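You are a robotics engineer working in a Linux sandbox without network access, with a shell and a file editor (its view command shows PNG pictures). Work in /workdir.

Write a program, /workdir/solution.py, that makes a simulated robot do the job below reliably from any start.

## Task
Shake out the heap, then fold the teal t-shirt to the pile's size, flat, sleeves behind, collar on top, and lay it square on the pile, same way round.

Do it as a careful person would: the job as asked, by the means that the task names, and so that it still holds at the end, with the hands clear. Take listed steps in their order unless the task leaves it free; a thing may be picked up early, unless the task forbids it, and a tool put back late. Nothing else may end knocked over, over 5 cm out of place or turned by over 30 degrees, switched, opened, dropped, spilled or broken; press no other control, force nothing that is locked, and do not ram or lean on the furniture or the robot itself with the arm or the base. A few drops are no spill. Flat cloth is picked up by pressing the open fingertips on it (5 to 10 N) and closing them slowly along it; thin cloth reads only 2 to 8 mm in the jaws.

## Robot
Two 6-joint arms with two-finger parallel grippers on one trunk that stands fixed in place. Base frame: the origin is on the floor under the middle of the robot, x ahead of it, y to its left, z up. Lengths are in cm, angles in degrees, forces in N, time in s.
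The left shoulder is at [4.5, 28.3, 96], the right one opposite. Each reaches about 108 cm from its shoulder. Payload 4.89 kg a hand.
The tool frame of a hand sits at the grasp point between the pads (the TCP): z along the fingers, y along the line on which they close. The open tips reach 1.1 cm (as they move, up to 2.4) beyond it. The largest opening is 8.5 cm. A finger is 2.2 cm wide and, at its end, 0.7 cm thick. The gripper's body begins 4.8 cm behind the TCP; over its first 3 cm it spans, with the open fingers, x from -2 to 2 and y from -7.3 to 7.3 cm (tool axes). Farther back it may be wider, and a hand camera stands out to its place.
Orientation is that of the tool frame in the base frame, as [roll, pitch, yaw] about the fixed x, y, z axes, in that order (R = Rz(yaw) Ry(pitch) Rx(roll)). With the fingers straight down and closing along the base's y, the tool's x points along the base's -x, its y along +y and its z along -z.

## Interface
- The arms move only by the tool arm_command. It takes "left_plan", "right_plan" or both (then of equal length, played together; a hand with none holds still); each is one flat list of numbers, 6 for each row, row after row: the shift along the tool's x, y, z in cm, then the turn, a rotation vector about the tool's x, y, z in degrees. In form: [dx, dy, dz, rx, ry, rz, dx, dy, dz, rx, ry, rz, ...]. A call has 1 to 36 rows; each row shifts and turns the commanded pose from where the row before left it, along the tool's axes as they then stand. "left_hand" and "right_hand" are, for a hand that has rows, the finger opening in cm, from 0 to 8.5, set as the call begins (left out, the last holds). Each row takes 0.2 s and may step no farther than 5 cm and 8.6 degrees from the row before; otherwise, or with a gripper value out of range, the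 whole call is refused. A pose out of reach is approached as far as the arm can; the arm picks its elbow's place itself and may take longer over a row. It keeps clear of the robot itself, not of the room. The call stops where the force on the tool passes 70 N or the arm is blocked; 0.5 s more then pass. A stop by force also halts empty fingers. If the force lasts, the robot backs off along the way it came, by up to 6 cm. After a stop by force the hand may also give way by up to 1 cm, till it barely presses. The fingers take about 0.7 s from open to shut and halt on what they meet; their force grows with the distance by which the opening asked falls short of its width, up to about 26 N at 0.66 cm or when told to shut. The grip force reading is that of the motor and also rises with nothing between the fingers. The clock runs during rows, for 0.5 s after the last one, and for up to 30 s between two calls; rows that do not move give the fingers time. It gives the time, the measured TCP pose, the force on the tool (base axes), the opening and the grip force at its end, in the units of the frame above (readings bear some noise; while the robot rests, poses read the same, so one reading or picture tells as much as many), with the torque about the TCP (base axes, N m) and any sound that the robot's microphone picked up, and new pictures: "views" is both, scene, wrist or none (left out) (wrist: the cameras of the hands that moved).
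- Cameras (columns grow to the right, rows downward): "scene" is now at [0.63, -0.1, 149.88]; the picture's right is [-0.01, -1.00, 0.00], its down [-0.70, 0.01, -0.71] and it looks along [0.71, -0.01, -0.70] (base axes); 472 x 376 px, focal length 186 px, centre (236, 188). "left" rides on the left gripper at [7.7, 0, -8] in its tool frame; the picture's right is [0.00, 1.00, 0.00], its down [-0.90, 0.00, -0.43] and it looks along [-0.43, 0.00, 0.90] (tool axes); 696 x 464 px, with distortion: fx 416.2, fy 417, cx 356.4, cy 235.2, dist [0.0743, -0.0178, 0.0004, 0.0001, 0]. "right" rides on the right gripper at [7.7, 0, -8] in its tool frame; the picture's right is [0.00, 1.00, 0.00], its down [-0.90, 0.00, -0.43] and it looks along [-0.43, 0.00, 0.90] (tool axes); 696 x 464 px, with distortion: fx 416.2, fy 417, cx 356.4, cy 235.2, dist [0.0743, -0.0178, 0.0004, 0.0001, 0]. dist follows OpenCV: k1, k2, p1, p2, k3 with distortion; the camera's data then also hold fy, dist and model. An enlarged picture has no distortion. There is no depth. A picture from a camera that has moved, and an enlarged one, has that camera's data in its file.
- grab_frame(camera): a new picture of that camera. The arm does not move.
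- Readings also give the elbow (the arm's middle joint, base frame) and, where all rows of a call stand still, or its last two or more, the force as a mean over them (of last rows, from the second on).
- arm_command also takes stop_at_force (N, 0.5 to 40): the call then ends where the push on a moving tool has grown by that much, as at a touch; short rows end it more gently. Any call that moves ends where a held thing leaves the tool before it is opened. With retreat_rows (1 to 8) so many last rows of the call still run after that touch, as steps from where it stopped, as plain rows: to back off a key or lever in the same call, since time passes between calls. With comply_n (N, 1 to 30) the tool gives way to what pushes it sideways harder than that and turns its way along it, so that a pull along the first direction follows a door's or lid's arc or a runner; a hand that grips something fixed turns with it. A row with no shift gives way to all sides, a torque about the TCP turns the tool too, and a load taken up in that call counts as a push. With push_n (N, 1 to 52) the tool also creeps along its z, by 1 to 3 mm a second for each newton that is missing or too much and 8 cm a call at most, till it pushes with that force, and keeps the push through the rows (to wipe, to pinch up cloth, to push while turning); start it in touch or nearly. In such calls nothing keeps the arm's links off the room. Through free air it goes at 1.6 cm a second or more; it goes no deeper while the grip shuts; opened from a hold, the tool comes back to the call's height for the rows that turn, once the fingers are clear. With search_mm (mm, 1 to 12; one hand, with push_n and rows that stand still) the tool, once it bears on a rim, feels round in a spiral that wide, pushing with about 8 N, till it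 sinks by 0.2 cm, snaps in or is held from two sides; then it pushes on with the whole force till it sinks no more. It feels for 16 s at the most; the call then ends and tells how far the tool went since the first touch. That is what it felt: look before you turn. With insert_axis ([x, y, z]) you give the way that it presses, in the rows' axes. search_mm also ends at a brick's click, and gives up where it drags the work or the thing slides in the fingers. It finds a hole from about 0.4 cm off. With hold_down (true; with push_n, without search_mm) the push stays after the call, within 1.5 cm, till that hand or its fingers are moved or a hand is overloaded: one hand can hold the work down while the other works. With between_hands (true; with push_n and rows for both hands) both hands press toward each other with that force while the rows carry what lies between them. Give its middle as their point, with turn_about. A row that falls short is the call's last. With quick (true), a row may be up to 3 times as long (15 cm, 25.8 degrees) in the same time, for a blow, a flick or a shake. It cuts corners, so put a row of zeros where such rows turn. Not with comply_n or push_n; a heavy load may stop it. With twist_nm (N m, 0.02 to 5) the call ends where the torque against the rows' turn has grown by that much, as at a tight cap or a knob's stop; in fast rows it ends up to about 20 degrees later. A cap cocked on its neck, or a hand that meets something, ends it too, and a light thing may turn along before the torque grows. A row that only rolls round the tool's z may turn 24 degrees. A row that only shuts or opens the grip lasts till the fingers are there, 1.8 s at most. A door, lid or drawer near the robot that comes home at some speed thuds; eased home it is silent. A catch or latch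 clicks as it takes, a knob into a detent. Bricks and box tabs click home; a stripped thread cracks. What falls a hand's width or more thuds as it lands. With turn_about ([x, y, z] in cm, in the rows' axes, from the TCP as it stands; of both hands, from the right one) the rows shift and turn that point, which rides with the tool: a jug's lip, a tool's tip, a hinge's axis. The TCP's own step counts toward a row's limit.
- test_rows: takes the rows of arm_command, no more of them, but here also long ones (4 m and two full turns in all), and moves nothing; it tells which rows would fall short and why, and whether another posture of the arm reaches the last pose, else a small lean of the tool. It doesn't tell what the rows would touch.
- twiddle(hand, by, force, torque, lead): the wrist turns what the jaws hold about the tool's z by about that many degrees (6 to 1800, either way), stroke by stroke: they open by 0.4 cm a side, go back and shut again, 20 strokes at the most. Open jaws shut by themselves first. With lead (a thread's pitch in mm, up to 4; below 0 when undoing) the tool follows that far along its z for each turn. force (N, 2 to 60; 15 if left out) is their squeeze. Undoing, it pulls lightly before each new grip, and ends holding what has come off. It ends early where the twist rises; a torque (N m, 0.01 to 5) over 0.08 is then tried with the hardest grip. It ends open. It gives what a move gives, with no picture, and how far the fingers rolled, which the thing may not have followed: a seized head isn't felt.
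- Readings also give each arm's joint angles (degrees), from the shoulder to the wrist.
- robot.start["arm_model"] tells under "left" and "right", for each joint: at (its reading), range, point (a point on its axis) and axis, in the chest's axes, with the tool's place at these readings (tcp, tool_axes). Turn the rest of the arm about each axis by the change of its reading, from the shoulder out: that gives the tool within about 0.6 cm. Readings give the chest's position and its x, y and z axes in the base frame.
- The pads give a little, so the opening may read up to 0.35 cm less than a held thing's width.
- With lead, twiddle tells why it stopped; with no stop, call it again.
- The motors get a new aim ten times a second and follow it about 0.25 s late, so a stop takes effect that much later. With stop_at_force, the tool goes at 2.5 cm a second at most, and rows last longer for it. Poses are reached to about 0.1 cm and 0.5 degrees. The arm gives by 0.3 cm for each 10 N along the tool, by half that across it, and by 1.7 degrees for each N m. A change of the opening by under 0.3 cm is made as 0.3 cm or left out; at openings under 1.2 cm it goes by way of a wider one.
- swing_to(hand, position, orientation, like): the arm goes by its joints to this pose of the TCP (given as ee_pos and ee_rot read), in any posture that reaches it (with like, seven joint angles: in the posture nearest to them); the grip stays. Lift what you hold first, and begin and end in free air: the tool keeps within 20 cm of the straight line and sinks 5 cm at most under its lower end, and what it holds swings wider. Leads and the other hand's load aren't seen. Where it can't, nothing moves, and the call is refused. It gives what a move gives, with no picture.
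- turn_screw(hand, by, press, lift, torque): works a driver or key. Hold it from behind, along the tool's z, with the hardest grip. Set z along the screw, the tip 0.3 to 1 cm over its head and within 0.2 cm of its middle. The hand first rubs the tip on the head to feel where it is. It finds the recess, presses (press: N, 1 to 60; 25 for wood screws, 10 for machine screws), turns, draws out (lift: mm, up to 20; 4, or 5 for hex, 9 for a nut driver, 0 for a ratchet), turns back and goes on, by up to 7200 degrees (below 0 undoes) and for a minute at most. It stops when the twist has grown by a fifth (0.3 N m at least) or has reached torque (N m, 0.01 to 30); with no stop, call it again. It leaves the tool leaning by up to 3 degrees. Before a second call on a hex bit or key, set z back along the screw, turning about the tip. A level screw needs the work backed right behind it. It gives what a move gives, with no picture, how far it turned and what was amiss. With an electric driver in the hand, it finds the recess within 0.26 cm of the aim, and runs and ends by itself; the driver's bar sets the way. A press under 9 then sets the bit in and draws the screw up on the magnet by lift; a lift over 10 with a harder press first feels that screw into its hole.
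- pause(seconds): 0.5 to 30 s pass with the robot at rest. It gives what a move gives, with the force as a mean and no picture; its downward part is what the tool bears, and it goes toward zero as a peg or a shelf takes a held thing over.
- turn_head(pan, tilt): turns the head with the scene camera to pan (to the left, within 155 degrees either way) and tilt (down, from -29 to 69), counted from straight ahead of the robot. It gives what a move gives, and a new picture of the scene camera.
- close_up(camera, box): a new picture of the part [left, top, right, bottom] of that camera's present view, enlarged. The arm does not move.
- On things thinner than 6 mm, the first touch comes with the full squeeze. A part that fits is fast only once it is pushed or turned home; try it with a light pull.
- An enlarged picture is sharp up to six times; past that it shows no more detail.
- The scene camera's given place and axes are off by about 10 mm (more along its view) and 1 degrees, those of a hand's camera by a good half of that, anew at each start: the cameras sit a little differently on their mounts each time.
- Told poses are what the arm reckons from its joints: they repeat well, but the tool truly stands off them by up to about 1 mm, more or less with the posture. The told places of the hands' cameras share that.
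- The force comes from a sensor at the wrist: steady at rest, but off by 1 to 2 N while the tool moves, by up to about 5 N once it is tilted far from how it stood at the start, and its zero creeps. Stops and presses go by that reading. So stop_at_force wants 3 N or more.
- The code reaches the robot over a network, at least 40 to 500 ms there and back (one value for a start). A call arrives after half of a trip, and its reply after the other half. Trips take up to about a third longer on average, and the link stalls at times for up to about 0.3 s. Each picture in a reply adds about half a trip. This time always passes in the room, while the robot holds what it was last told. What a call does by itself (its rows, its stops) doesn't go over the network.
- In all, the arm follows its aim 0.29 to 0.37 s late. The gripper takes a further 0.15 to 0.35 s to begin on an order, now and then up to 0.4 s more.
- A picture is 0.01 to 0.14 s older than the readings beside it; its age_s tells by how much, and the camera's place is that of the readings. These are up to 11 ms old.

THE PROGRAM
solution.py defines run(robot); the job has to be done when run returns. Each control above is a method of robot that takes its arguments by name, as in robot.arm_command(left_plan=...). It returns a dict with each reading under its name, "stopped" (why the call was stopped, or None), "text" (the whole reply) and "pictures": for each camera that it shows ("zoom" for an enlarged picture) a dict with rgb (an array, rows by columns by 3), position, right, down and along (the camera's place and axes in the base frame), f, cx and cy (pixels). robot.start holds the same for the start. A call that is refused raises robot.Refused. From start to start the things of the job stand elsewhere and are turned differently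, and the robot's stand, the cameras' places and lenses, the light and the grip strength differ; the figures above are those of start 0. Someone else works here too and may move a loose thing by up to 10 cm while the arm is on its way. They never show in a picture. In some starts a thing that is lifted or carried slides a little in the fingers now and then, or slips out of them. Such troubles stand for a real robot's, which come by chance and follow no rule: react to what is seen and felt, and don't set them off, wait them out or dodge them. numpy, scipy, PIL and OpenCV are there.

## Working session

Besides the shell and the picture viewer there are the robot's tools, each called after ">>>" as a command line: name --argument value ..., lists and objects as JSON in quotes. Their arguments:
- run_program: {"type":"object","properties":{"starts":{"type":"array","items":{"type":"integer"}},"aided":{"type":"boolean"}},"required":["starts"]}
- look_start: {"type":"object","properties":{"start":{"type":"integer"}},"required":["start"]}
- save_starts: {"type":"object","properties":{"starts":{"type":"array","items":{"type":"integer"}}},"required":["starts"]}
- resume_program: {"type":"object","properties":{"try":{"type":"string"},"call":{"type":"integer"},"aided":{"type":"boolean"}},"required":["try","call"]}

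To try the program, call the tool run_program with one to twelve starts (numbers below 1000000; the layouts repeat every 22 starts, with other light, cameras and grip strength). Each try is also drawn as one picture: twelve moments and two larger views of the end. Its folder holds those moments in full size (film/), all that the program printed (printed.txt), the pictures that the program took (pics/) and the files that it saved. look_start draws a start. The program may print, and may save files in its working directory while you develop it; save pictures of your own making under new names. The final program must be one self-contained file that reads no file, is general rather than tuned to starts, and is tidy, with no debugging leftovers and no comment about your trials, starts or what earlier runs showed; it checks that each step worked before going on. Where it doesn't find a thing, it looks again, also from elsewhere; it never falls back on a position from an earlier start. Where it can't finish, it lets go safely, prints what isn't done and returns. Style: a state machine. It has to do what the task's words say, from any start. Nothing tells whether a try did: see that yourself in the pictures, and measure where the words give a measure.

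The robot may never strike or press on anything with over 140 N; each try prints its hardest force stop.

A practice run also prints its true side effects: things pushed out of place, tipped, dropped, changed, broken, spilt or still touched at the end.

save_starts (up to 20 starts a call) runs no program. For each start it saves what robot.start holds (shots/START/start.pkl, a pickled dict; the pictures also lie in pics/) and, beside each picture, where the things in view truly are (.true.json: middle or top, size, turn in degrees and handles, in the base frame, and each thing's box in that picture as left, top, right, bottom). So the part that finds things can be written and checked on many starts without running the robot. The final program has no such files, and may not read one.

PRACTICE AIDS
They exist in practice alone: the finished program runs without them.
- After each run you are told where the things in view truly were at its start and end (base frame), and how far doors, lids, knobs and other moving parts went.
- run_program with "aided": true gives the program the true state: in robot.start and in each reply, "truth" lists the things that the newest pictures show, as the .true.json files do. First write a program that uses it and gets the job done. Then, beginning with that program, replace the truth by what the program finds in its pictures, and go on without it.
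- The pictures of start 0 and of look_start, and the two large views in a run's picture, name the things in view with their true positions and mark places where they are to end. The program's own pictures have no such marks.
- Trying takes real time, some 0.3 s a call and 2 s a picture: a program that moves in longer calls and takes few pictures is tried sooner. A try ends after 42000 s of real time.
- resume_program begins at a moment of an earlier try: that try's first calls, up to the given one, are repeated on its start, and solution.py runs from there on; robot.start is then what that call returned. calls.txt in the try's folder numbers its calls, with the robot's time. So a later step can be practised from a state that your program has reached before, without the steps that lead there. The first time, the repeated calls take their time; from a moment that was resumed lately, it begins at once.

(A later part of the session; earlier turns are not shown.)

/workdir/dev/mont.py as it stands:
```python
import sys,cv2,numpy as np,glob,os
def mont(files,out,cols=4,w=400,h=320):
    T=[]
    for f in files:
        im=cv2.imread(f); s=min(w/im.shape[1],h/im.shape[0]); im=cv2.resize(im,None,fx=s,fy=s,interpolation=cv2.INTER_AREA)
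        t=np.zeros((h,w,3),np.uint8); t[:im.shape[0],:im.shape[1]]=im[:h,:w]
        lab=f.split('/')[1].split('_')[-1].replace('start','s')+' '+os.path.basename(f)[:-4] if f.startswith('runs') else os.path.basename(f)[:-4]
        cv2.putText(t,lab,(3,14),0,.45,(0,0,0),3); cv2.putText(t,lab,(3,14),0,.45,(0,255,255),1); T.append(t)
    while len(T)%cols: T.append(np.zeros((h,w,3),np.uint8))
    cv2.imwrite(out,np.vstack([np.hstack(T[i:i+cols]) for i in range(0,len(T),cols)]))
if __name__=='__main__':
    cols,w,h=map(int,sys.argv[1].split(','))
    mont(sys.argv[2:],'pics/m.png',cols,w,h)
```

>>> run_program --starts '[0,1,2,3,4,5]' --aided true

```text
start 0: the program ran to its end; ended at 98 s after 45 calls; force stops 0; side effects: child tee is still touched; picture: runs/006_start0/film.png
truly, at the start (base frame, cm): small teal t-shirt middle [73.5, 2.5, 76.2], its own corners (two of the hem, then the upper outer ends) [[67.4, 2.1, 73.1], [70.9, 1.5, 73.2], [76.9, -6.7, 73.1], [68.4, 10.0, 73.1]], the middle of its top edge [83.2, 0.7, 73.2], 21% lying open; folded small t-shirt middle [87.8, -32.7, 76.1], turned -66.0 degrees
truly, at the end (base frame, cm): small teal t-shirt middle [69.0, 11.7, 74.5], its own corners (two of the hem, then the upper outer ends) [[62.0, 38.5, 76.7], [77.1, 20.1, 73.2], [66.5, -11.4, 73.2], [80.4, 18.4, 73.1]], the middle of its top edge [71.0, -4.6, 73.2], 42% lying open; folded small t-shirt middle [87.5, -32.6, 74.0], turned -68.0 degrees; folded small t-shirt middle [87.8, -32.7, 76.1], turned -66.0 degrees
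1, 'neck': [77.0, 6.9, 90.1]}
[31] arm_command t=73.8 real=37.9 stop=None l:[61.89, 29.83, 107.63] w0.32 f[0.1, 0.2, -0.4] r:[58.07, -32.05, 105.01] w8.52 f[0.1, 0.4, -0.1]
[32] arm_command t=76.1 real=28.6 stop=None l:[61.91, 29.8, 107.67] w0.32 f[0.0, 1.0, -0.1] r:[68.08, -2.0, 99.89] w8.52 f[0.4, -0.2, 0.3]
tip [82.44101316 10.12408866] [ 0.27616107 -0.96111137] C 10.3 all [44.1 24.  10.3 28.2] open 0.27
[34] arm_command t=80.5 real=33.8 stop=None l:[61.92, 29.82, 107.63] w0.32 f[0.0, 0.6, -0.5] r:[82.08, 11.53, 76.01] w3.56 f[0.7, 0.1, 0.5]
[35] arm_command t=81.6 real=10.8 stop=None l:[61.91, 29.82, 107.63] w0.32 f[0.0, 0.9, -0.5] r:[82.09, 11.58, 75.63] w3.56 f[0.9, -0.3, 4.3]
[36] arm_command t=83.8 real=20.3 stop=None l:[61.9, 29.82, 107.63] w0.32 f[0.2, 0.9, -0.7] r:[82.07, 11.69, 75.76] w0.44 f[-0.7, -0.9, 7.2]
[37] arm_command t=85.4 real=14.9 stop=None l:[61.93, 29.82, 107.62] w0.32 f[-0.2, 1.0, -0.5] r:[81.86, 11.5, 88.38] w0.44 f[0.9, -0.1, 0.1]
[38] arm_command t=88.0 real=22.9 stop=None l:[74.0, 27.96, 119.95] w0.32 f[-0.4, 0.3, -1.0] r:[74.09, -12.22, 119.95] w0.44 f[1.1, 0.4, -0.5]
[39] arm_command t=88.9 real=7.9 stop=None l:[74.02, 29.46, 120.12] w0.32 f[-0.1, 0.3, -0.6] r:[74.0, -13.44, 119.95] w0.44 f[0.7, 0.8, -0.2]
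[40] arm_command t=89.9 real=8.5 stop=None l:[74.03, 31.03, 119.98] w0.32 f[-0.6, -0.7, -0.2] r:[73.94, -14.94, 120.03] w0.44 f[0.7, 1.5, -0.4]
[41] arm_command t=90.8 real=8.2 stop=None l:[73.97, 32.44, 120.02] w0.32 f[-0.1, -2.3, -0.6] r:[74.03, -16.41, 120.05] w0.44 f[0.7, 3.4, -0.1]
span 49
[42] arm_command t=93.2 real=21.0 stop=None l:[73.93, 32.46, 120.03] w0.32 f[-0.4, -1.9, -0.7] r:[73.97, -16.44, 120.05] w0.44 f[0.3, 2.9, -0.7]
   TRUTH {'name': 'small teal t-shirt', 'centre': [74.7, 5.8, 111.1], 'corners': [[72.2, -17.9, 109.1], [73.9, -18.6, 117.3], [76.1, 32.4, 117.2], [71.8, 32.4, 117.8]], 'top_z': 119.5, 'own_corners': [[71.8, 32.4, 117.8], [73.8, 13.9, 96.0], [72.2, -17.9, 109.1], [76.1, 11.8, 94.9]], 'lies_open': 0.15, 'neck': [75.2, -10.6, 109.0]}
[44] arm_command t=97.6 real=41.5 stop=None l:[64.12, 38.52, 78.9] w0.32 f[-0.2, -1.5, -0.1] r:[64.06, -10.66, 79.04] w0.44 f[0.9, 2.9, 0.2]
   TRUTH {'name': 'small teal t-shirt', 'centre': [69.0, 11.7, 74.5], 'corners': [[64.0, -12.8, 76.3], [67.7, -11.0, 73.9], [66.3, 38.4, 76.1], [62.0, 38.5, 76.7]], 'top_z': 78.4, 'own_corners': [[62.0, 38.5, 76.7], [77.1, 20.1, 73.2], [66.5, -11.4, 73.2], [80.4, 18.4, 73.1]], 'lies_open': 0.42, 'neck': [71.0, -4.6, 73.2]}

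start 1: the program ran to its end; ended at 113 s after 42 calls; force stops 0; side effects: child tee is still touched; picture: runs/006_start1/film.png
truly, at the start (base frame, cm): small teal t-shirt middle [73.5, 2.5, 76.2], its own corners (two of the hem, then the upper outer ends) [[67.4, 2.1, 73.1], [70.9, 1.5, 73.2], [76.9, -6.7, 73.1], [68.4, 10.0, 73.1]], the middle of its top edge [83.2, 0.7, 73.2], 21% lying open; folded small t-shirt middle [90.4, -28.5, 76.1], turned -109.0 degrees; folded small t-shirt middle [90.2, -27.9, 74.0], turned -112.0 degrees; narrow chimney middle [70.0, -70.5, 76.5], turned -90.0 degrees
truly, at the end (base frame, cm): small teal t-shirt middle [67.1, 13.3, 74.6], its own corners (two of the hem, then the upper outer ends) [[75.7, 24.8, 73.6], [63.7, 39.1, 73.2], [81.8, 17.2, 73.1], [69.2, 0.4, 75.9]], the middle of its top edge [69.3, -2.9, 73.8], 45% lying open; folded small t-shirt middle [90.2, -27.9, 74.0], turned -112.0 degrees; folded small t-shirt middle [90.4, -28.5, 76.1], turned -109.0 degrees
134.05] w0.36 f[0.1, 0.3, -1.0] r:[58.02, -31.99, 105.11] w8.52 f[0.0, -0.3, 0.0]
hang left 49.2 B 9.4 all [19.4  9.4 37.2 43. ] open 0.12
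   TRUTH {'name': 'small teal t-shirt', 'centre': [75.6, 4.7, 109.5], 'corners': [[72.0, -3.3, 92.2], [83.2, 5.5, 116.9], [79.6, 11.8, 114.7], [71.0, 11.6, 93.2]], 'top_z': 133.4, 'own_corners': [[82.1, 5.1, 115.4], [78.4, 10.2, 125.8], [79.8, 7.1, 97.0], [81.2, 4.5, 91.3]], 'lies_open': 0.12, 'neck': [71.0, 8.7, 93.0]}
[31] arm_command t=87.3 real=35.5 stop=None l:[61.95, 30.14, 105.35] w0.36 f[0.1, -0.9, -0.9] r:[58.03, -31.94, 105.12] w8.52 f[0.6, -0.4, 0.8]
[32] arm_command t=90.8 real=29.1 stop=None l:[61.95, 30.1, 105.33] w0.36 f[0.4, -1.0, -1.3] r:[67.92, -2.08, 99.93] w8.52 f[0.6, 0.2, 1.0]
tip [67.81409662 10.28634756] [ 0.97147159 -0.23715595] D 9.0 all [25.4 35.  13.5  9. ] open 0.21
[34] arm_command t=94.8 real=24.3 stop=None l:[61.95, 30.1, 105.33] w0.36 f[0.1, -1.2, -0.9] r:[66.24, 10.65, 76.0] w3.49 f[0.1, -0.2, 0.9]
[35] arm_command t=96.3 real=10.7 stop=None l:[61.95, 30.11, 105.33] w0.36 f[0.1, -1.4, -0.9] r:[66.25, 10.66, 75.6] w3.49 f[-0.4, -0.6, 1.4]
[36] arm_command t=98.6 real=19.1 stop=None l:[61.94, 30.1, 105.34] w0.36 f[0.0, -1.2, -1.0] r:[66.27, 10.72, 75.65] w0.27 f[-0.4, -0.9, 6.8]
[37] arm_command t=103.3 real=40.5 stop=None l:[74.07, 25.05, 119.9] w0.36 f[0.1, -1.3, -0.6] r:[73.88, -8.92, 119.76] w0.27 f[0.0, 0.5, -0.7]
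[38] arm_command t=104.8 real=13.2 stop=None l:[73.95, 27.94, 120.06] w0.41 f[0.4, -3.4, -0.6] r:[73.98, -11.93, 120.0] w0.27 f[0.1, 2.9, 0.0]
span 40
[39] arm_command t=107.4 real=24.9 stop=None l:[73.96, 27.96, 120.05] w0.41 f[0.2, -3.3, -0.2] r:[73.95, -11.91, 120.05] w0.27 f[-0.4, 2.0, 0.9]
   TRUTH {'name': 'small teal t-shirt', 'centre': [72.7, 7.2, 110.3], 'corners': [[73.1, -13.8, 117.8], [76.0, -13.8, 115.9], [73.4, 31.5, 111.6], [71.7, 32.6, 112.5]], 'top_z': 119.7, 'own_corners': [[76.0, 19.3, 102.7], [72.5, 32.1, 111.8], [69.9, 9.5, 90.2], [75.6, -5.2, 112.4]], 'lies_open': 0.19, 'neck': [75.2, -9.6, 105.6]}
[41] arm_command t=112.4 real=48.7 stop=None l:[64.16, 34.08, 78.97] w0.41 f[0.4, -3.3, -0.6] r:[63.86, -5.94, 78.97] w0.27 f[0.1, 2.1, 0.6]
   TRUTH {'name': 'small teal t-shirt', 'centre': [67.1, 13.3, 74.5], 'corners': [[63.1, -7.7, 76.8], [74.0, -2.4, 73.2], [63.7, 39.1, 73.2], [60.7, 38.1, 73.9]], 'top_z': 78.6, 'own_corners': [[75.7, 24.8, 73.6], [63.7, 39.1, 73.2], [81.8, 17.2, 73.1], [69.2, 0.4, 75.9]], 'lies_open': 0.45, 'neck': [69.3, -2.9, 73.8]}

start 2: the program ran to its end; ended at 117 s after 47 calls; force stops 0; side effects: child tee is still touched; picture: runs/006_start2/film.png
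truly, at the start (base frame, cm): small teal t-shirt middle [73.5, 2.5, 76.2], its own corners (two of the hem, then the upper outer ends) [[67.4, 2.1, 73.1], [70.9, 1.5, 73.2], [76.9, -6.7, 73.1], [68.4, 10.0, 73.1]], the middle of its top edge [83.2, 0.7, 73.2], 21% lying open; folded small t-shirt middle [80.4, -31.4, 76.1], turned -72.0 degrees
truly, at the end (base frame, cm): small teal t-shirt middle [68.9, 14.2, 74.7], its own corners (two of the hem, then the upper outer ends) [[73.7, 10.2, 73.2], [64.1, -14.5, 76.6], [86.5, 2.2, 73.5], [62.6, 41.6, 76.7]], the middle of its top edge [77.5, 25.6, 74.3], 51% lying open; folded small t-shirt middle [80.2, -30.7, 74.0], turned -75.0 degrees; folded small t-shirt middle [80.4, -31.4, 76.1], turned -72.0 degrees
 f[0.5, -0.8, 0.0]
tip [74.81744532  0.86639188] [ 0.20219772 -0.97934472] B 1.0 all [22.6  1.  13.4 46.2] open 0.27
[34] arm_command t=94.5 real=32.0 stop=None l:[62.1, 29.93, 108.43] w0.36 f[-0.4, -0.1, -0.5] r:[74.59, 2.5, 76.11] w3.53 f[0.1, -0.5, 0.0]
[35] arm_command t=95.9 real=11.4 stop=None l:[62.1, 29.93, 108.43] w0.36 f[-0.1, -0.3, -0.8] r:[74.62, 2.5, 75.56] w3.53 f[0.1, 0.4, 1.4]
[36] arm_command t=97.7 real=17.5 stop=None l:[62.06, 29.93, 108.45] w0.36 f[-0.2, -0.2, -0.8] r:[74.65, 2.57, 75.64] w0.26 f[-0.5, -0.1, 7.2]
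[37] arm_command t=101.3 real=35.9 stop=None l:[74.02, 24.99, 119.97] w0.36 f[-0.8, -0.3, -1.1] r:[73.79, -9.03, 119.61] w0.26 f[0.4, 0.3, -0.6]
[38] arm_command t=102.5 real=11.8 stop=None l:[73.94, 27.96, 119.98] w0.36 f[0.5, 0.4, -0.9] r:[74.07, -12.02, 119.96] w0.26 f[0.8, -0.2, -0.1]
[39] arm_command t=103.8 real=12.6 stop=None l:[74.08, 29.53, 119.98] w0.36 f[-0.1, -0.7, -0.8] r:[74.0, -13.56, 119.99] w0.26 f[0.8, 0.5, -0.7]
[40] arm_command t=105.0 real=11.4 stop=None l:[73.96, 30.97, 120.0] w0.36 f[0.2, -0.9, -1.1] r:[73.97, -14.95, 120.02] w0.26 f[-0.2, 0.7, -0.1]
[41] arm_command t=106.2 real=12.2 stop=None l:[73.95, 32.5, 120.01] w0.36 f[-0.2, -0.8, -0.7] r:[74.04, -16.47, 120.04] w0.26 f[0.2, 1.1, 0.3]
[42] arm_command t=107.4 real=10.9 stop=None l:[74.08, 33.96, 119.98] w0.36 f[-0.4, -1.6, -1.3] r:[73.96, -18.04, 119.92] w0.26 f[0.2, 1.8, -0.2]
[43] arm_command t=108.6 real=10.7 stop=None l:[73.98, 35.47, 120.09] w0.4 f[-0.4, -4.0, -0.1] r:[74.0, -19.37, 120.05] w0.26 f[-0.1, 4.1, -0.7]
span 55
[44] arm_command t=111.2 real=26.3 stop=None l:[73.88, 35.46, 120.06] w0.4 f[0.1, -3.5, -0.2] r:[73.89, -19.4, 120.02] w0.26 f[0.8, 4.0, -0.5]
   TRUTH {'name': 'small teal t-shirt', 'centre': [74.9, 8.2, 110.0], 'corners': [[74.0, -20.3, 117.6], [74.0, -20.3, 117.6], [76.2, 35.1, 116.9], [72.3, 35.4, 118.4]], 'top_z': 119.1, 'own_corners': [[72.5, 4.8, 101.8], [74.0, -20.3, 117.6], [75.9, -3.9, 90.9], [72.6, 35.5, 117.6]], 'lies_open': 0.17, 'neck': [75.3, 20.5, 98.5]}
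[46] arm_command t=116.3 real=42.5 stop=None l:[63.98, 41.56, 79.05] w0.4 f[-0.5, -4.3, 0.3] r:[64.08, -13.64, 79.08] w0.26 f[0.5, 3.8, 0.0]
   TRUTH {'name': 'small teal t-shirt', 'centre': [68.9, 14.2, 74.7], 'corners': [[64.1, -14.5, 76.6], [86.3, 1.1, 73.6], [66.3, 41.2, 75.9], [62.4, 41.5, 77.4]], 'top_z': 78.7, 'own_corners': [[73.7, 10.2, 73.2], [64.1, -14.5, 76.6], [86.5, 2.2, 73.5], [62.6, 41.6, 76.7]], 'lies_open': 0.51, 'neck': [77.5, 25.6, 74.3]}

start 3: the program crashed; ended at 77 s after 33 calls; force stops 0; side effects: child tee is still touched; picture: runs/006_start3/film.png
truly, at the start (base frame, cm): small teal t-shirt middle [73.5, 2.5, 76.2], its own corners (two of the hem, then the upper outer ends) [[67.4, 2.1, 73.1], [70.9, 1.5, 73.2], [76.9, -6.7, 73.1], [68.4, 10.0, 73.1]], the middle of its top edge [83.2, 0.7, 73.2], 21% lying open; folded small t-shirt middle [77.6, -40.1, 76.1], turned -88.0 degrees; folded small t-shirt middle [77.4, -39.7, 74.0], turned -91.0 degrees
truly, at the end (base frame, cm): small teal t-shirt middle [67.2, 25.1, 83.5], its own corners (two of the hem, then the upper outer ends) [[66.7, 35.9, 74.9], [72.3, 14.5, 73.3], [79.9, 15.4, 73.2], [61.7, 29.9, 106.2]], the middle of its top edge [61.0, 22.1, 84.7], 22% lying open
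100.13] w8.47 f[0.1, 0.4, -0.3] r:[61.98, -17.97, 105.14] w0.45 f[0.1, 0.1, -0.2]
tip [82.34109671  5.83984455] [0.46678545 0.88437059] D 2.1 all [ 4.7 17.6 43.   2.1] open 0.21
[23] arm_command t=56.8 real=43.0 stop=None l:[81.53, 4.39, 75.95] w3.55 f[0.8, 0.5, 0.3] r:[61.98, -17.98, 105.14] w0.45 f[0.1, 0.2, -0.4]
[24] arm_command t=57.9 real=8.9 stop=None l:[81.55, 4.38, 75.43] w3.55 f[0.7, 0.0, 1.9] r:[61.97, -17.98, 105.15] w0.45 f[0.2, 0.3, -0.3]
[25] arm_command t=59.5 real=14.9 stop=None l:[81.51, 4.38, 75.52] w0.4 f[-1.0, 0.6, 6.4] r:[61.96, -17.98, 105.16] w0.45 f[0.1, 0.4, -0.3]
[26] arm_command t=62.6 real=31.2 stop=None l:[75.86, 5.85, 121.6] w0.4 f[1.5, 0.1, -1.1] r:[69.98, -24.02, 120.02] w0.45 f[-0.4, 0.0, -0.6]
[27] arm_command t=66.3 real=37.9 stop=None l:[77.03, 5.98, 134.09] w0.35 f[1.9, 0.7, -1.5] r:[66.06, -31.99, 118.06] w5.05 f[0.5, 0.6, 0.0]
[28] arm_command t=67.8 real=14.2 stop=None l:[77.02, 5.96, 134.08] w0.35 f[1.8, 0.9, -1.1] r:[57.94, -31.94, 105.07] w8.53 f[0.3, 0.0, -0.1]
[29] arm_command t=70.7 real=31.9 stop=None l:[76.93, 5.97, 134.16] w0.35 f[1.2, 0.8, -1.1] r:[57.94, -31.93, 105.08] w8.53 f[-0.2, 0.0, -0.1]
hang left 52.8 D 2.5 all [33.6 48.8 47.4  2.5] open 0.11
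   TRUTH {'name': 'small teal t-shirt', 'centre': [80.2, 5.3, 108.0], 'corners': [[74.8, -1.1, 105.4], [87.3, -0.7, 102.9], [86.2, 11.8, 97.3], [74.3, 9.8, 88.1]], 'top_z': 134.2, 'own_corners': [[87.7, 0.4, 102.8], [75.8, 9.5, 85.5], [84.2, 5.5, 87.3], [77.7, 5.4, 131.8]], 'lies_open': 0.11, 'neck': [75.5, 0.8, 110.5]}
[31] arm_command t=74.1 real=37.1 stop=None l:[61.99, 30.01, 108.74] w0.35 f[1.0, -0.2, -0.1] r:[57.95, -31.92, 105.08] w8.53 f[-0.3, 0.5, -0.4]
[32] arm_command t=77.3 real=35.8 stop=None l:[62.02, 29.96, 108.72] w0.35 f[0.8, 0.1, -0.1] r:[67.9, -2.01, 100.01] w8.53 f[-0.1, -0.1, -0.1]
tip [81.95901411 16.51827206] [ 0.85106664 -0.52505768] C 2.4 all [24.7  9.9  2.4 41.1] open 0.22
Traceback (most recent call last):
  File "solution.py", line 167, in run
    pinch(b,**{g:(q,reach_flat(g,(*q,75),yaw))})
                    ~~~~~~~~~~^^^^^^^^^^^^^^^
  File "solution.py", line 89, in reach_flat
    raise Exception(f'unreachable {h} {p}')
Exception: unreachable right (np.float64(80.59730747877782), np.float64(17.35836435535762), 75)

start 4: the program ran to its end; ended at 110 s after 45 calls; force stops 0; side effects: child tee is still touched; picture: runs/006_start4/film.png
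truly, at the start (base frame, cm): small teal t-shirt middle [73.5, 2.5, 76.2], its own corners (two of the hem, then the upper outer ends) [[67.3, 2.1, 73.1], [70.9, 1.6, 73.2], [76.9, -6.7, 73.1], [68.4, 10.0, 73.1]], the middle of its top edge [83.2, 0.8, 73.2], 21% lying open; folded small t-shirt middle [82.7, -25.3, 76.1], turned -83.0 degrees; folded small t-shirt middle [82.7, -24.6, 74.0], turned -85.0 degrees
truly, at the end (base frame, cm): small teal t-shirt middle [65.4, 11.8, 75.8], its own corners (two of the hem, then the upper outer ends) [[64.1, -10.8, 76.0], [64.9, 6.9, 79.5], [62.0, 38.8, 77.0], [63.9, -11.1, 78.5]], the middle of its top edge [62.9, 15.6, 73.3], 28% lying open; folded small t-shirt middle [82.7, -24.6, 74.0], turned -85.0 degrees; folded small t-shirt middle [82.7, -25.3, 76.1], turned -83.0 degrees
es_open': 0.1, 'neck': [76.0, 7.3, 109.7]}
[31] arm_command t=79.6 real=35.8 stop=None l:[61.93, 29.8, 102.9] w0.3 f[0.4, -0.6, 0.2] r:[57.91, -32.02, 105.08] w8.51 f[0.9, -0.6, 0.4]
[32] arm_command t=82.2 real=21.7 stop=None l:[61.97, 29.82, 102.91] w0.3 f[0.6, -0.3, -0.4] r:[68.09, -1.98, 99.98] w8.51 f[-0.2, -0.1, 0.7]
tip [79.25005994  3.65314758] [ 0.5021062  -0.86480597] A 2.0 all [ 2.  12.6 43.   2.9] open 0.21
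[34] arm_command t=87.2 real=37.9 stop=None l:[61.96, 29.78, 102.92] w0.3 f[0.7, -0.3, 0.1] r:[78.47, 4.95, 76.07] w3.53 f[-0.6, -0.1, 0.5]
[35] arm_command t=88.5 real=11.9 stop=None l:[61.96, 29.78, 102.91] w0.3 f[0.3, -0.5, -0.2] r:[78.41, 4.94, 75.6] w3.53 f[0.4, -0.2, 2.8]
[36] arm_command t=94.4 real=65.3 stop=None l:[61.96, 29.78, 102.92] w0.3 f[0.6, -0.3, -0.1] r:[78.47, 4.98, 75.68] w0.61 f[-0.9, -0.5, 6.7]
[37] arm_command t=97.8 real=44.0 stop=None l:[74.14, 25.15, 119.97] w0.3 f[0.4, -0.2, -0.5] r:[74.08, -8.9, 119.7] w0.61 f[-0.8, 0.4, -1.0]
[38] arm_command t=98.8 real=14.1 stop=None l:[74.01, 27.94, 120.0] w0.3 f[0.7, -1.0, 0.2] r:[73.99, -11.93, 120.03] w0.61 f[0.3, 0.6, 0.5]
[39] arm_command t=99.9 real=13.6 stop=None l:[74.0, 29.47, 119.96] w0.3 f[0.4, -1.0, 0.0] r:[74.04, -13.55, 119.89] w0.61 f[0.4, 1.1, -0.2]
[40] arm_command t=100.9 real=12.0 stop=None l:[73.99, 31.02, 120.06] w0.3 f[0.2, -2.0, 0.2] r:[74.0, -14.91, 120.1] w0.61 f[-0.4, 1.9, -0.3]
[41] arm_command t=102.0 real=11.5 stop=None l:[73.98, 32.42, 120.02] w0.34 f[0.0, -4.5, 0.2] r:[74.0, -16.43, 119.9] w0.61 f[-0.1, 3.9, -0.3]
span 49
[42] arm_command t=104.5 real=29.6 stop=None l:[73.97, 32.4, 120.01] w0.34 f[-0.3, -4.8, 0.6] r:[73.97, -16.47, 119.95] w0.61 f[0.3, 4.6, 0.0]
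   TRUTH {'name': 'small teal t-shirt', 'centre': [74.7, 5.8, 116.0], 'corners': [[73.8, -17.6, 118.8], [74.0, -17.6, 117.6], [76.4, 32.3, 117.4], [71.9, 32.6, 118.0]], 'top_z': 120.6, 'own_corners': [[74.0, -16.6, 117.0], [74.3, 0.9, 120.2], [71.9, 32.6, 118.0], [73.8, -17.0, 119.4]], 'lies_open': 0.22, 'neck': [72.2, 9.4, 113.1]}
[44] arm_command t=109.1 real=47.0 stop=None l:[64.05, 38.64, 78.99] w0.34 f[0.4, -4.9, 0.5] r:[64.07, -10.64, 79.01] w0.53 f[0.0, 5.0, 0.7]
   TRUTH {'name': 'small teal t-shirt', 'centre': [65.4, 11.8, 75.8], 'corners': [[63.9, -11.7, 77.9], [71.9, -3.6, 73.8], [66.5, 38.5, 76.5], [62.0, 38.8, 77.0]], 'top_z': 79.7, 'own_corners': [[64.1, -10.8, 76.0], [64.9, 6.9, 79.5], [62.0, 38.8, 77.0], [63.9, -11.1, 78.5]], 'lies_open': 0.28, 'neck': [62.9, 15.6, 73.3]}

start 5: the program ran to its end; ended at 113 s after 46 calls; force stops 0; side effects: child tee is still touched; picture: runs/006_start5/film.png
truly, at the start (base frame, cm): small teal t-shirt middle [73.5, 2.5, 76.2], its own corners (two of the hem, then the upper outer ends) [[67.4, 2.1, 73.1], [70.9, 1.5, 73.2], [76.9, -6.7, 73.1], [68.4, 10.0, 73.1]], the middle of its top edge [83.2, 0.7, 73.2], 21% lying open; folded small t-shirt middle [86.1, -32.7, 76.1], turned -108.0 degrees; folded small t-shirt middle [85.9, -32.2, 74.0], turned -111.0 degrees
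truly, at the end (base frame, cm): small teal t-shirt middle [69.1, 13.8, 74.7], its own corners (two of the hem, then the upper outer ends) [[62.9, 40.1, 76.3], [80.6, 20.1, 74.2], [66.2, -10.1, 73.8], [80.2, 22.4, 73.1]], the middle of its top edge [73.5, -1.2, 73.2], 41% lying open; folded small t-shirt middle [85.9, -32.2, 74.0], turned -111.0 degrees; folded small t-shirt middle [86.1, -32.7, 76.1], turned -108.0 degrees
 -32.0, 104.94] w8.53 f[0.0, 0.0, 0.4]
[32] arm_command t=87.8 real=17.3 stop=None l:[61.91, 30.05, 103.08] w0.39 f[0.3, -0.1, -0.2] r:[67.84, -1.91, 99.96] w8.53 f[0.7, -0.2, -0.1]
tip [85.54641189  1.97997667] [ 0.36000177 -0.93295162] C 8.1 all [46.4 36.9  8.1 28.3] open 0.25
[34] arm_command t=92.4 real=26.4 stop=None l:[61.89, 30.01, 103.09] w0.39 f[0.1, 0.1, 0.2] r:[84.94, 3.46, 76.1] w3.51 f[0.4, -0.1, 0.5]
[35] arm_command t=93.7 real=8.7 stop=None l:[61.89, 30.01, 103.09] w0.39 f[0.0, 0.3, 0.3] r:[84.93, 3.45, 75.7] w3.51 f[0.7, 0.4, 3.1]
[36] arm_command t=95.5 real=13.0 stop=None l:[61.88, 30.01, 103.1] w0.39 f[0.0, 0.3, 0.4] r:[84.93, 3.45, 75.74] w0.21 f[-0.2, -0.4, 6.1]
[37] arm_command t=99.0 real=24.7 stop=None l:[74.01, 24.9, 119.95] w0.39 f[0.2, -0.4, -0.2] r:[73.81, -8.85, 119.7] w0.21 f[0.1, -0.2, 0.2]
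[38] arm_command t=100.2 real=7.7 stop=None l:[74.0, 27.98, 120.04] w0.39 f[0.0, -0.2, -0.7] r:[74.05, -11.96, 119.93] w0.21 f[0.4, 0.4, -0.2]
[39] arm_command t=101.2 real=7.5 stop=None l:[73.99, 29.53, 120.0] w0.39 f[0.4, -0.1, -0.4] r:[74.0, -13.57, 120.0] w0.21 f[0.9, 0.5, 0.1]
[40] arm_command t=102.3 real=8.6 stop=None l:[74.0, 31.04, 120.0] w0.44 f[-0.6, -0.3, -0.5] r:[73.99, -14.91, 120.1] w0.21 f[0.6, 0.1, -0.1]
[41] arm_command t=103.4 real=7.7 stop=None l:[73.99, 32.43, 119.95] w0.44 f[0.3, -1.4, -0.4] r:[74.02, -16.53, 119.96] w0.21 f[0.9, 1.2, -0.3]
[42] arm_command t=105.4 real=13.8 stop=None l:[74.0, 33.99, 120.0] w0.36 f[-0.1, -3.2, -0.2] r:[74.03, -17.92, 119.97] w0.21 f[0.8, 3.3, -0.6]
span 52
[43] arm_command t=107.8 real=17.9 stop=None l:[74.0, 33.98, 119.97] w0.36 f[-0.2, -3.2, -0.5] r:[73.93, -17.98, 119.95] w0.21 f[0.6, 3.2, -0.2]
   TRUTH {'name': 'small teal t-shirt', 'centre': [75.1, 7.8, 110.6], 'corners': [[74.0, -18.0, 117.3], [75.8, -16.7, 113.9], [76.5, 34.1, 117.8], [72.3, 33.9, 117.8]], 'top_z': 119.2, 'own_corners': [[72.9, 34.0, 117.2], [78.5, 14.6, 100.5], [75.0, -16.5, 114.0], [73.8, 16.0, 92.0]], 'lies_open': 0.17, 'neck': [73.3, -7.2, 103.5]}
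[45] arm_command t=112.3 real=36.2 stop=None l:[64.01, 40.07, 79.05] w0.36 f[0.1, -3.3, -0.4] r:[64.14, -12.07, 79.05] w0.21 f[0.9, 3.5, 0.2]
   TRUTH {'name': 'small teal t-shirt', 'centre': [69.1, 13.8, 74.7], 'corners': [[64.1, -12.1, 76.5], [68.2, -9.7, 73.4], [66.5, 40.3, 76.8], [62.3, 40.0, 76.8]], 'top_z': 78.3, 'own_corners': [[62.9, 40.1, 76.3], [80.6, 20.1, 74.3], [66.2, -10.1, 73.8], [80.2, 22.4, 73.1]], 'lies_open': 0.41, 'neck': [73.5, -1.2, 73.2]}
```

```bash
cd /workdir; for s in 0 1 2 3 4 5; do echo s$s; grep -E '^(hang|tip)' runs/006_start$s/printed.txt; done; python3 dev/mont.py 8,236,200 $(for s in 0 1 2 4 5; do ls runs/006_start$s/pics/*zoom.png; done)
```

```text
s0
hang left 52.1 D 8.2 all [35.6 47.5 40.2  8.2] open 0.14
tip [60.64264461 16.77255042] [ 0.24267524 -0.97010759] C 1.7 all [18.6  4.4  1.7 31. ] open 0.16
hang right 49.2 C 3.4 all [49.  33.7  3.4 47.2] open 0.1
tip [75.68960975  7.27126921] [0.4416424  0.89719117] A 0.5 all [ 0.5 16.5 41.4 10. ] open 0.26
hang left 51.7 A 3.1 all [ 3.1 29.3 50.6 34.2] open 0.1
tip [82.44101316 10.12408866] [ 0.27616107 -0.96111137] C 10.3 all [44.1 24.  10.3 28.2] open 0.27
s1
hang left 47.8 B 14.6 all [15.1 14.6 41.3 42.8] open 0.12
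tip [75.05660814  5.24296873] [ 0.57717819 -0.81661823] D 15.8 all [38.2 36.8 18.9 15.8] open 0.27
hang right 38.1 C 19.7 all [44.7 40.8 19.7 26.6] open 0.09
tip [80.8583842 10.5663831] [0.80162877 0.59782214] B 4.5 all [ 8.8  4.5 27.2 21.2] open 0.29
hang left 49.2 B 9.4 all [19.4  9.4 37.2 43. ] open 0.12
tip [67.81409662 10.28634756] [ 0.97147159 -0.23715595] D 9.0 all [25.4 35.  13.5  9. ] open 0.21
s2
hang left 42.0 D 3.4 all [27.5 42.  40.7  3.4] open 0.11
tip [76.53356438  1.20687266] [ 0.3595501  -0.93312578] B 1.3 all [26.   1.3  7.  39.3] open 0.26
hang right 47.3 B 3.4 all [26.9  3.4 34.7 50.1] open 0.13
tip [79.74687143 11.02758461] [0.4153964 0.9096405] D 1.4 all [34.5 42.8 29.7  1.4] open 0.26
hang left 52.5 D 2.9 all [35.9 51.7 48.8  2.9] open 0.13
tip [74.81744532  0.86639188] [ 0.20219772 -0.97934472] B 1.0 all [22.6  1.  13.4 46.2] open 0.27
s3
hang left 37.6 A 14.3 all [14.3 33.5 39.1 14.7] open 0.12
tip [81.88004001  6.76221595] [ 0.6006006 -0.7995492] C 2.4 all [33.  15.7  2.4 31.1] open 0.28
hang right 49.1 C 3.1 all [50.5 34.4  3.1 48.5] open 0.1
tip [82.34109671  5.83984455] [0.46678545 0.88437059] D 2.1 all [ 4.7 17.6 43.   2.1] open 0.21
hang left 52.8 D 2.5 all [33.6 48.8 47.4  2.5] open 0.11
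tip [81.95901411 16.51827206] [ 0.85106664 -0.52505768] C 2.4 all [24.7  9.9  2.4 41.1] open 0.22
s4
hang left 45.6 C 11.3 all [44.2 28.8 11.3 32.2] open 0.11
tip [66.47263474 12.78861906] [ 0.58372611 -0.81195063] A 0.8 all [ 0.8 10.  23.6 12.7] open 0.16
hang right 47.2 A 2.7 all [ 2.7 27.1 49.3 35.5] open 0.11
tip [74.98647336 10.74346751] [0.50482206 0.86322343] C 0.6 all [42.  25.6  0.6 24.3] open 0.3
hang left 47.0 C 2.9 all [50.1 35.   2.9 47.5] open 0.1
tip [79.25005994  3.65314758] [ 0.5021062  -0.86480597] A 2.0 all [ 2.  12.6 43.   2.9] open 0.21
s5
hang left 27.7 D 16.0 all [19.4 27.4 30.6 16. ] open 0.13
tip [83.44283943  6.71832888] [ 0.64482087 -0.76433372] C 2.3 all [19.8 12.6  2.3 25.2] open 0.31
hang right 51.1 C 2.7 all [50.5 35.   2.7 47.9] open 0.09
tip [80.72281639  5.72730016] [0.11498576 0.99336714] A 1.1 all [ 1.1 17.7 43.3 11.8] open 0.25
hang left 47.1 A 3.0 all [ 3.  27.7 50.3 33.5] open 0.1
tip [85.54641189  1.97997667] [ 0.36000177 -0.93295162] C 8.1 all [46.4 36.9  8.1 28.3] open 0.25
```

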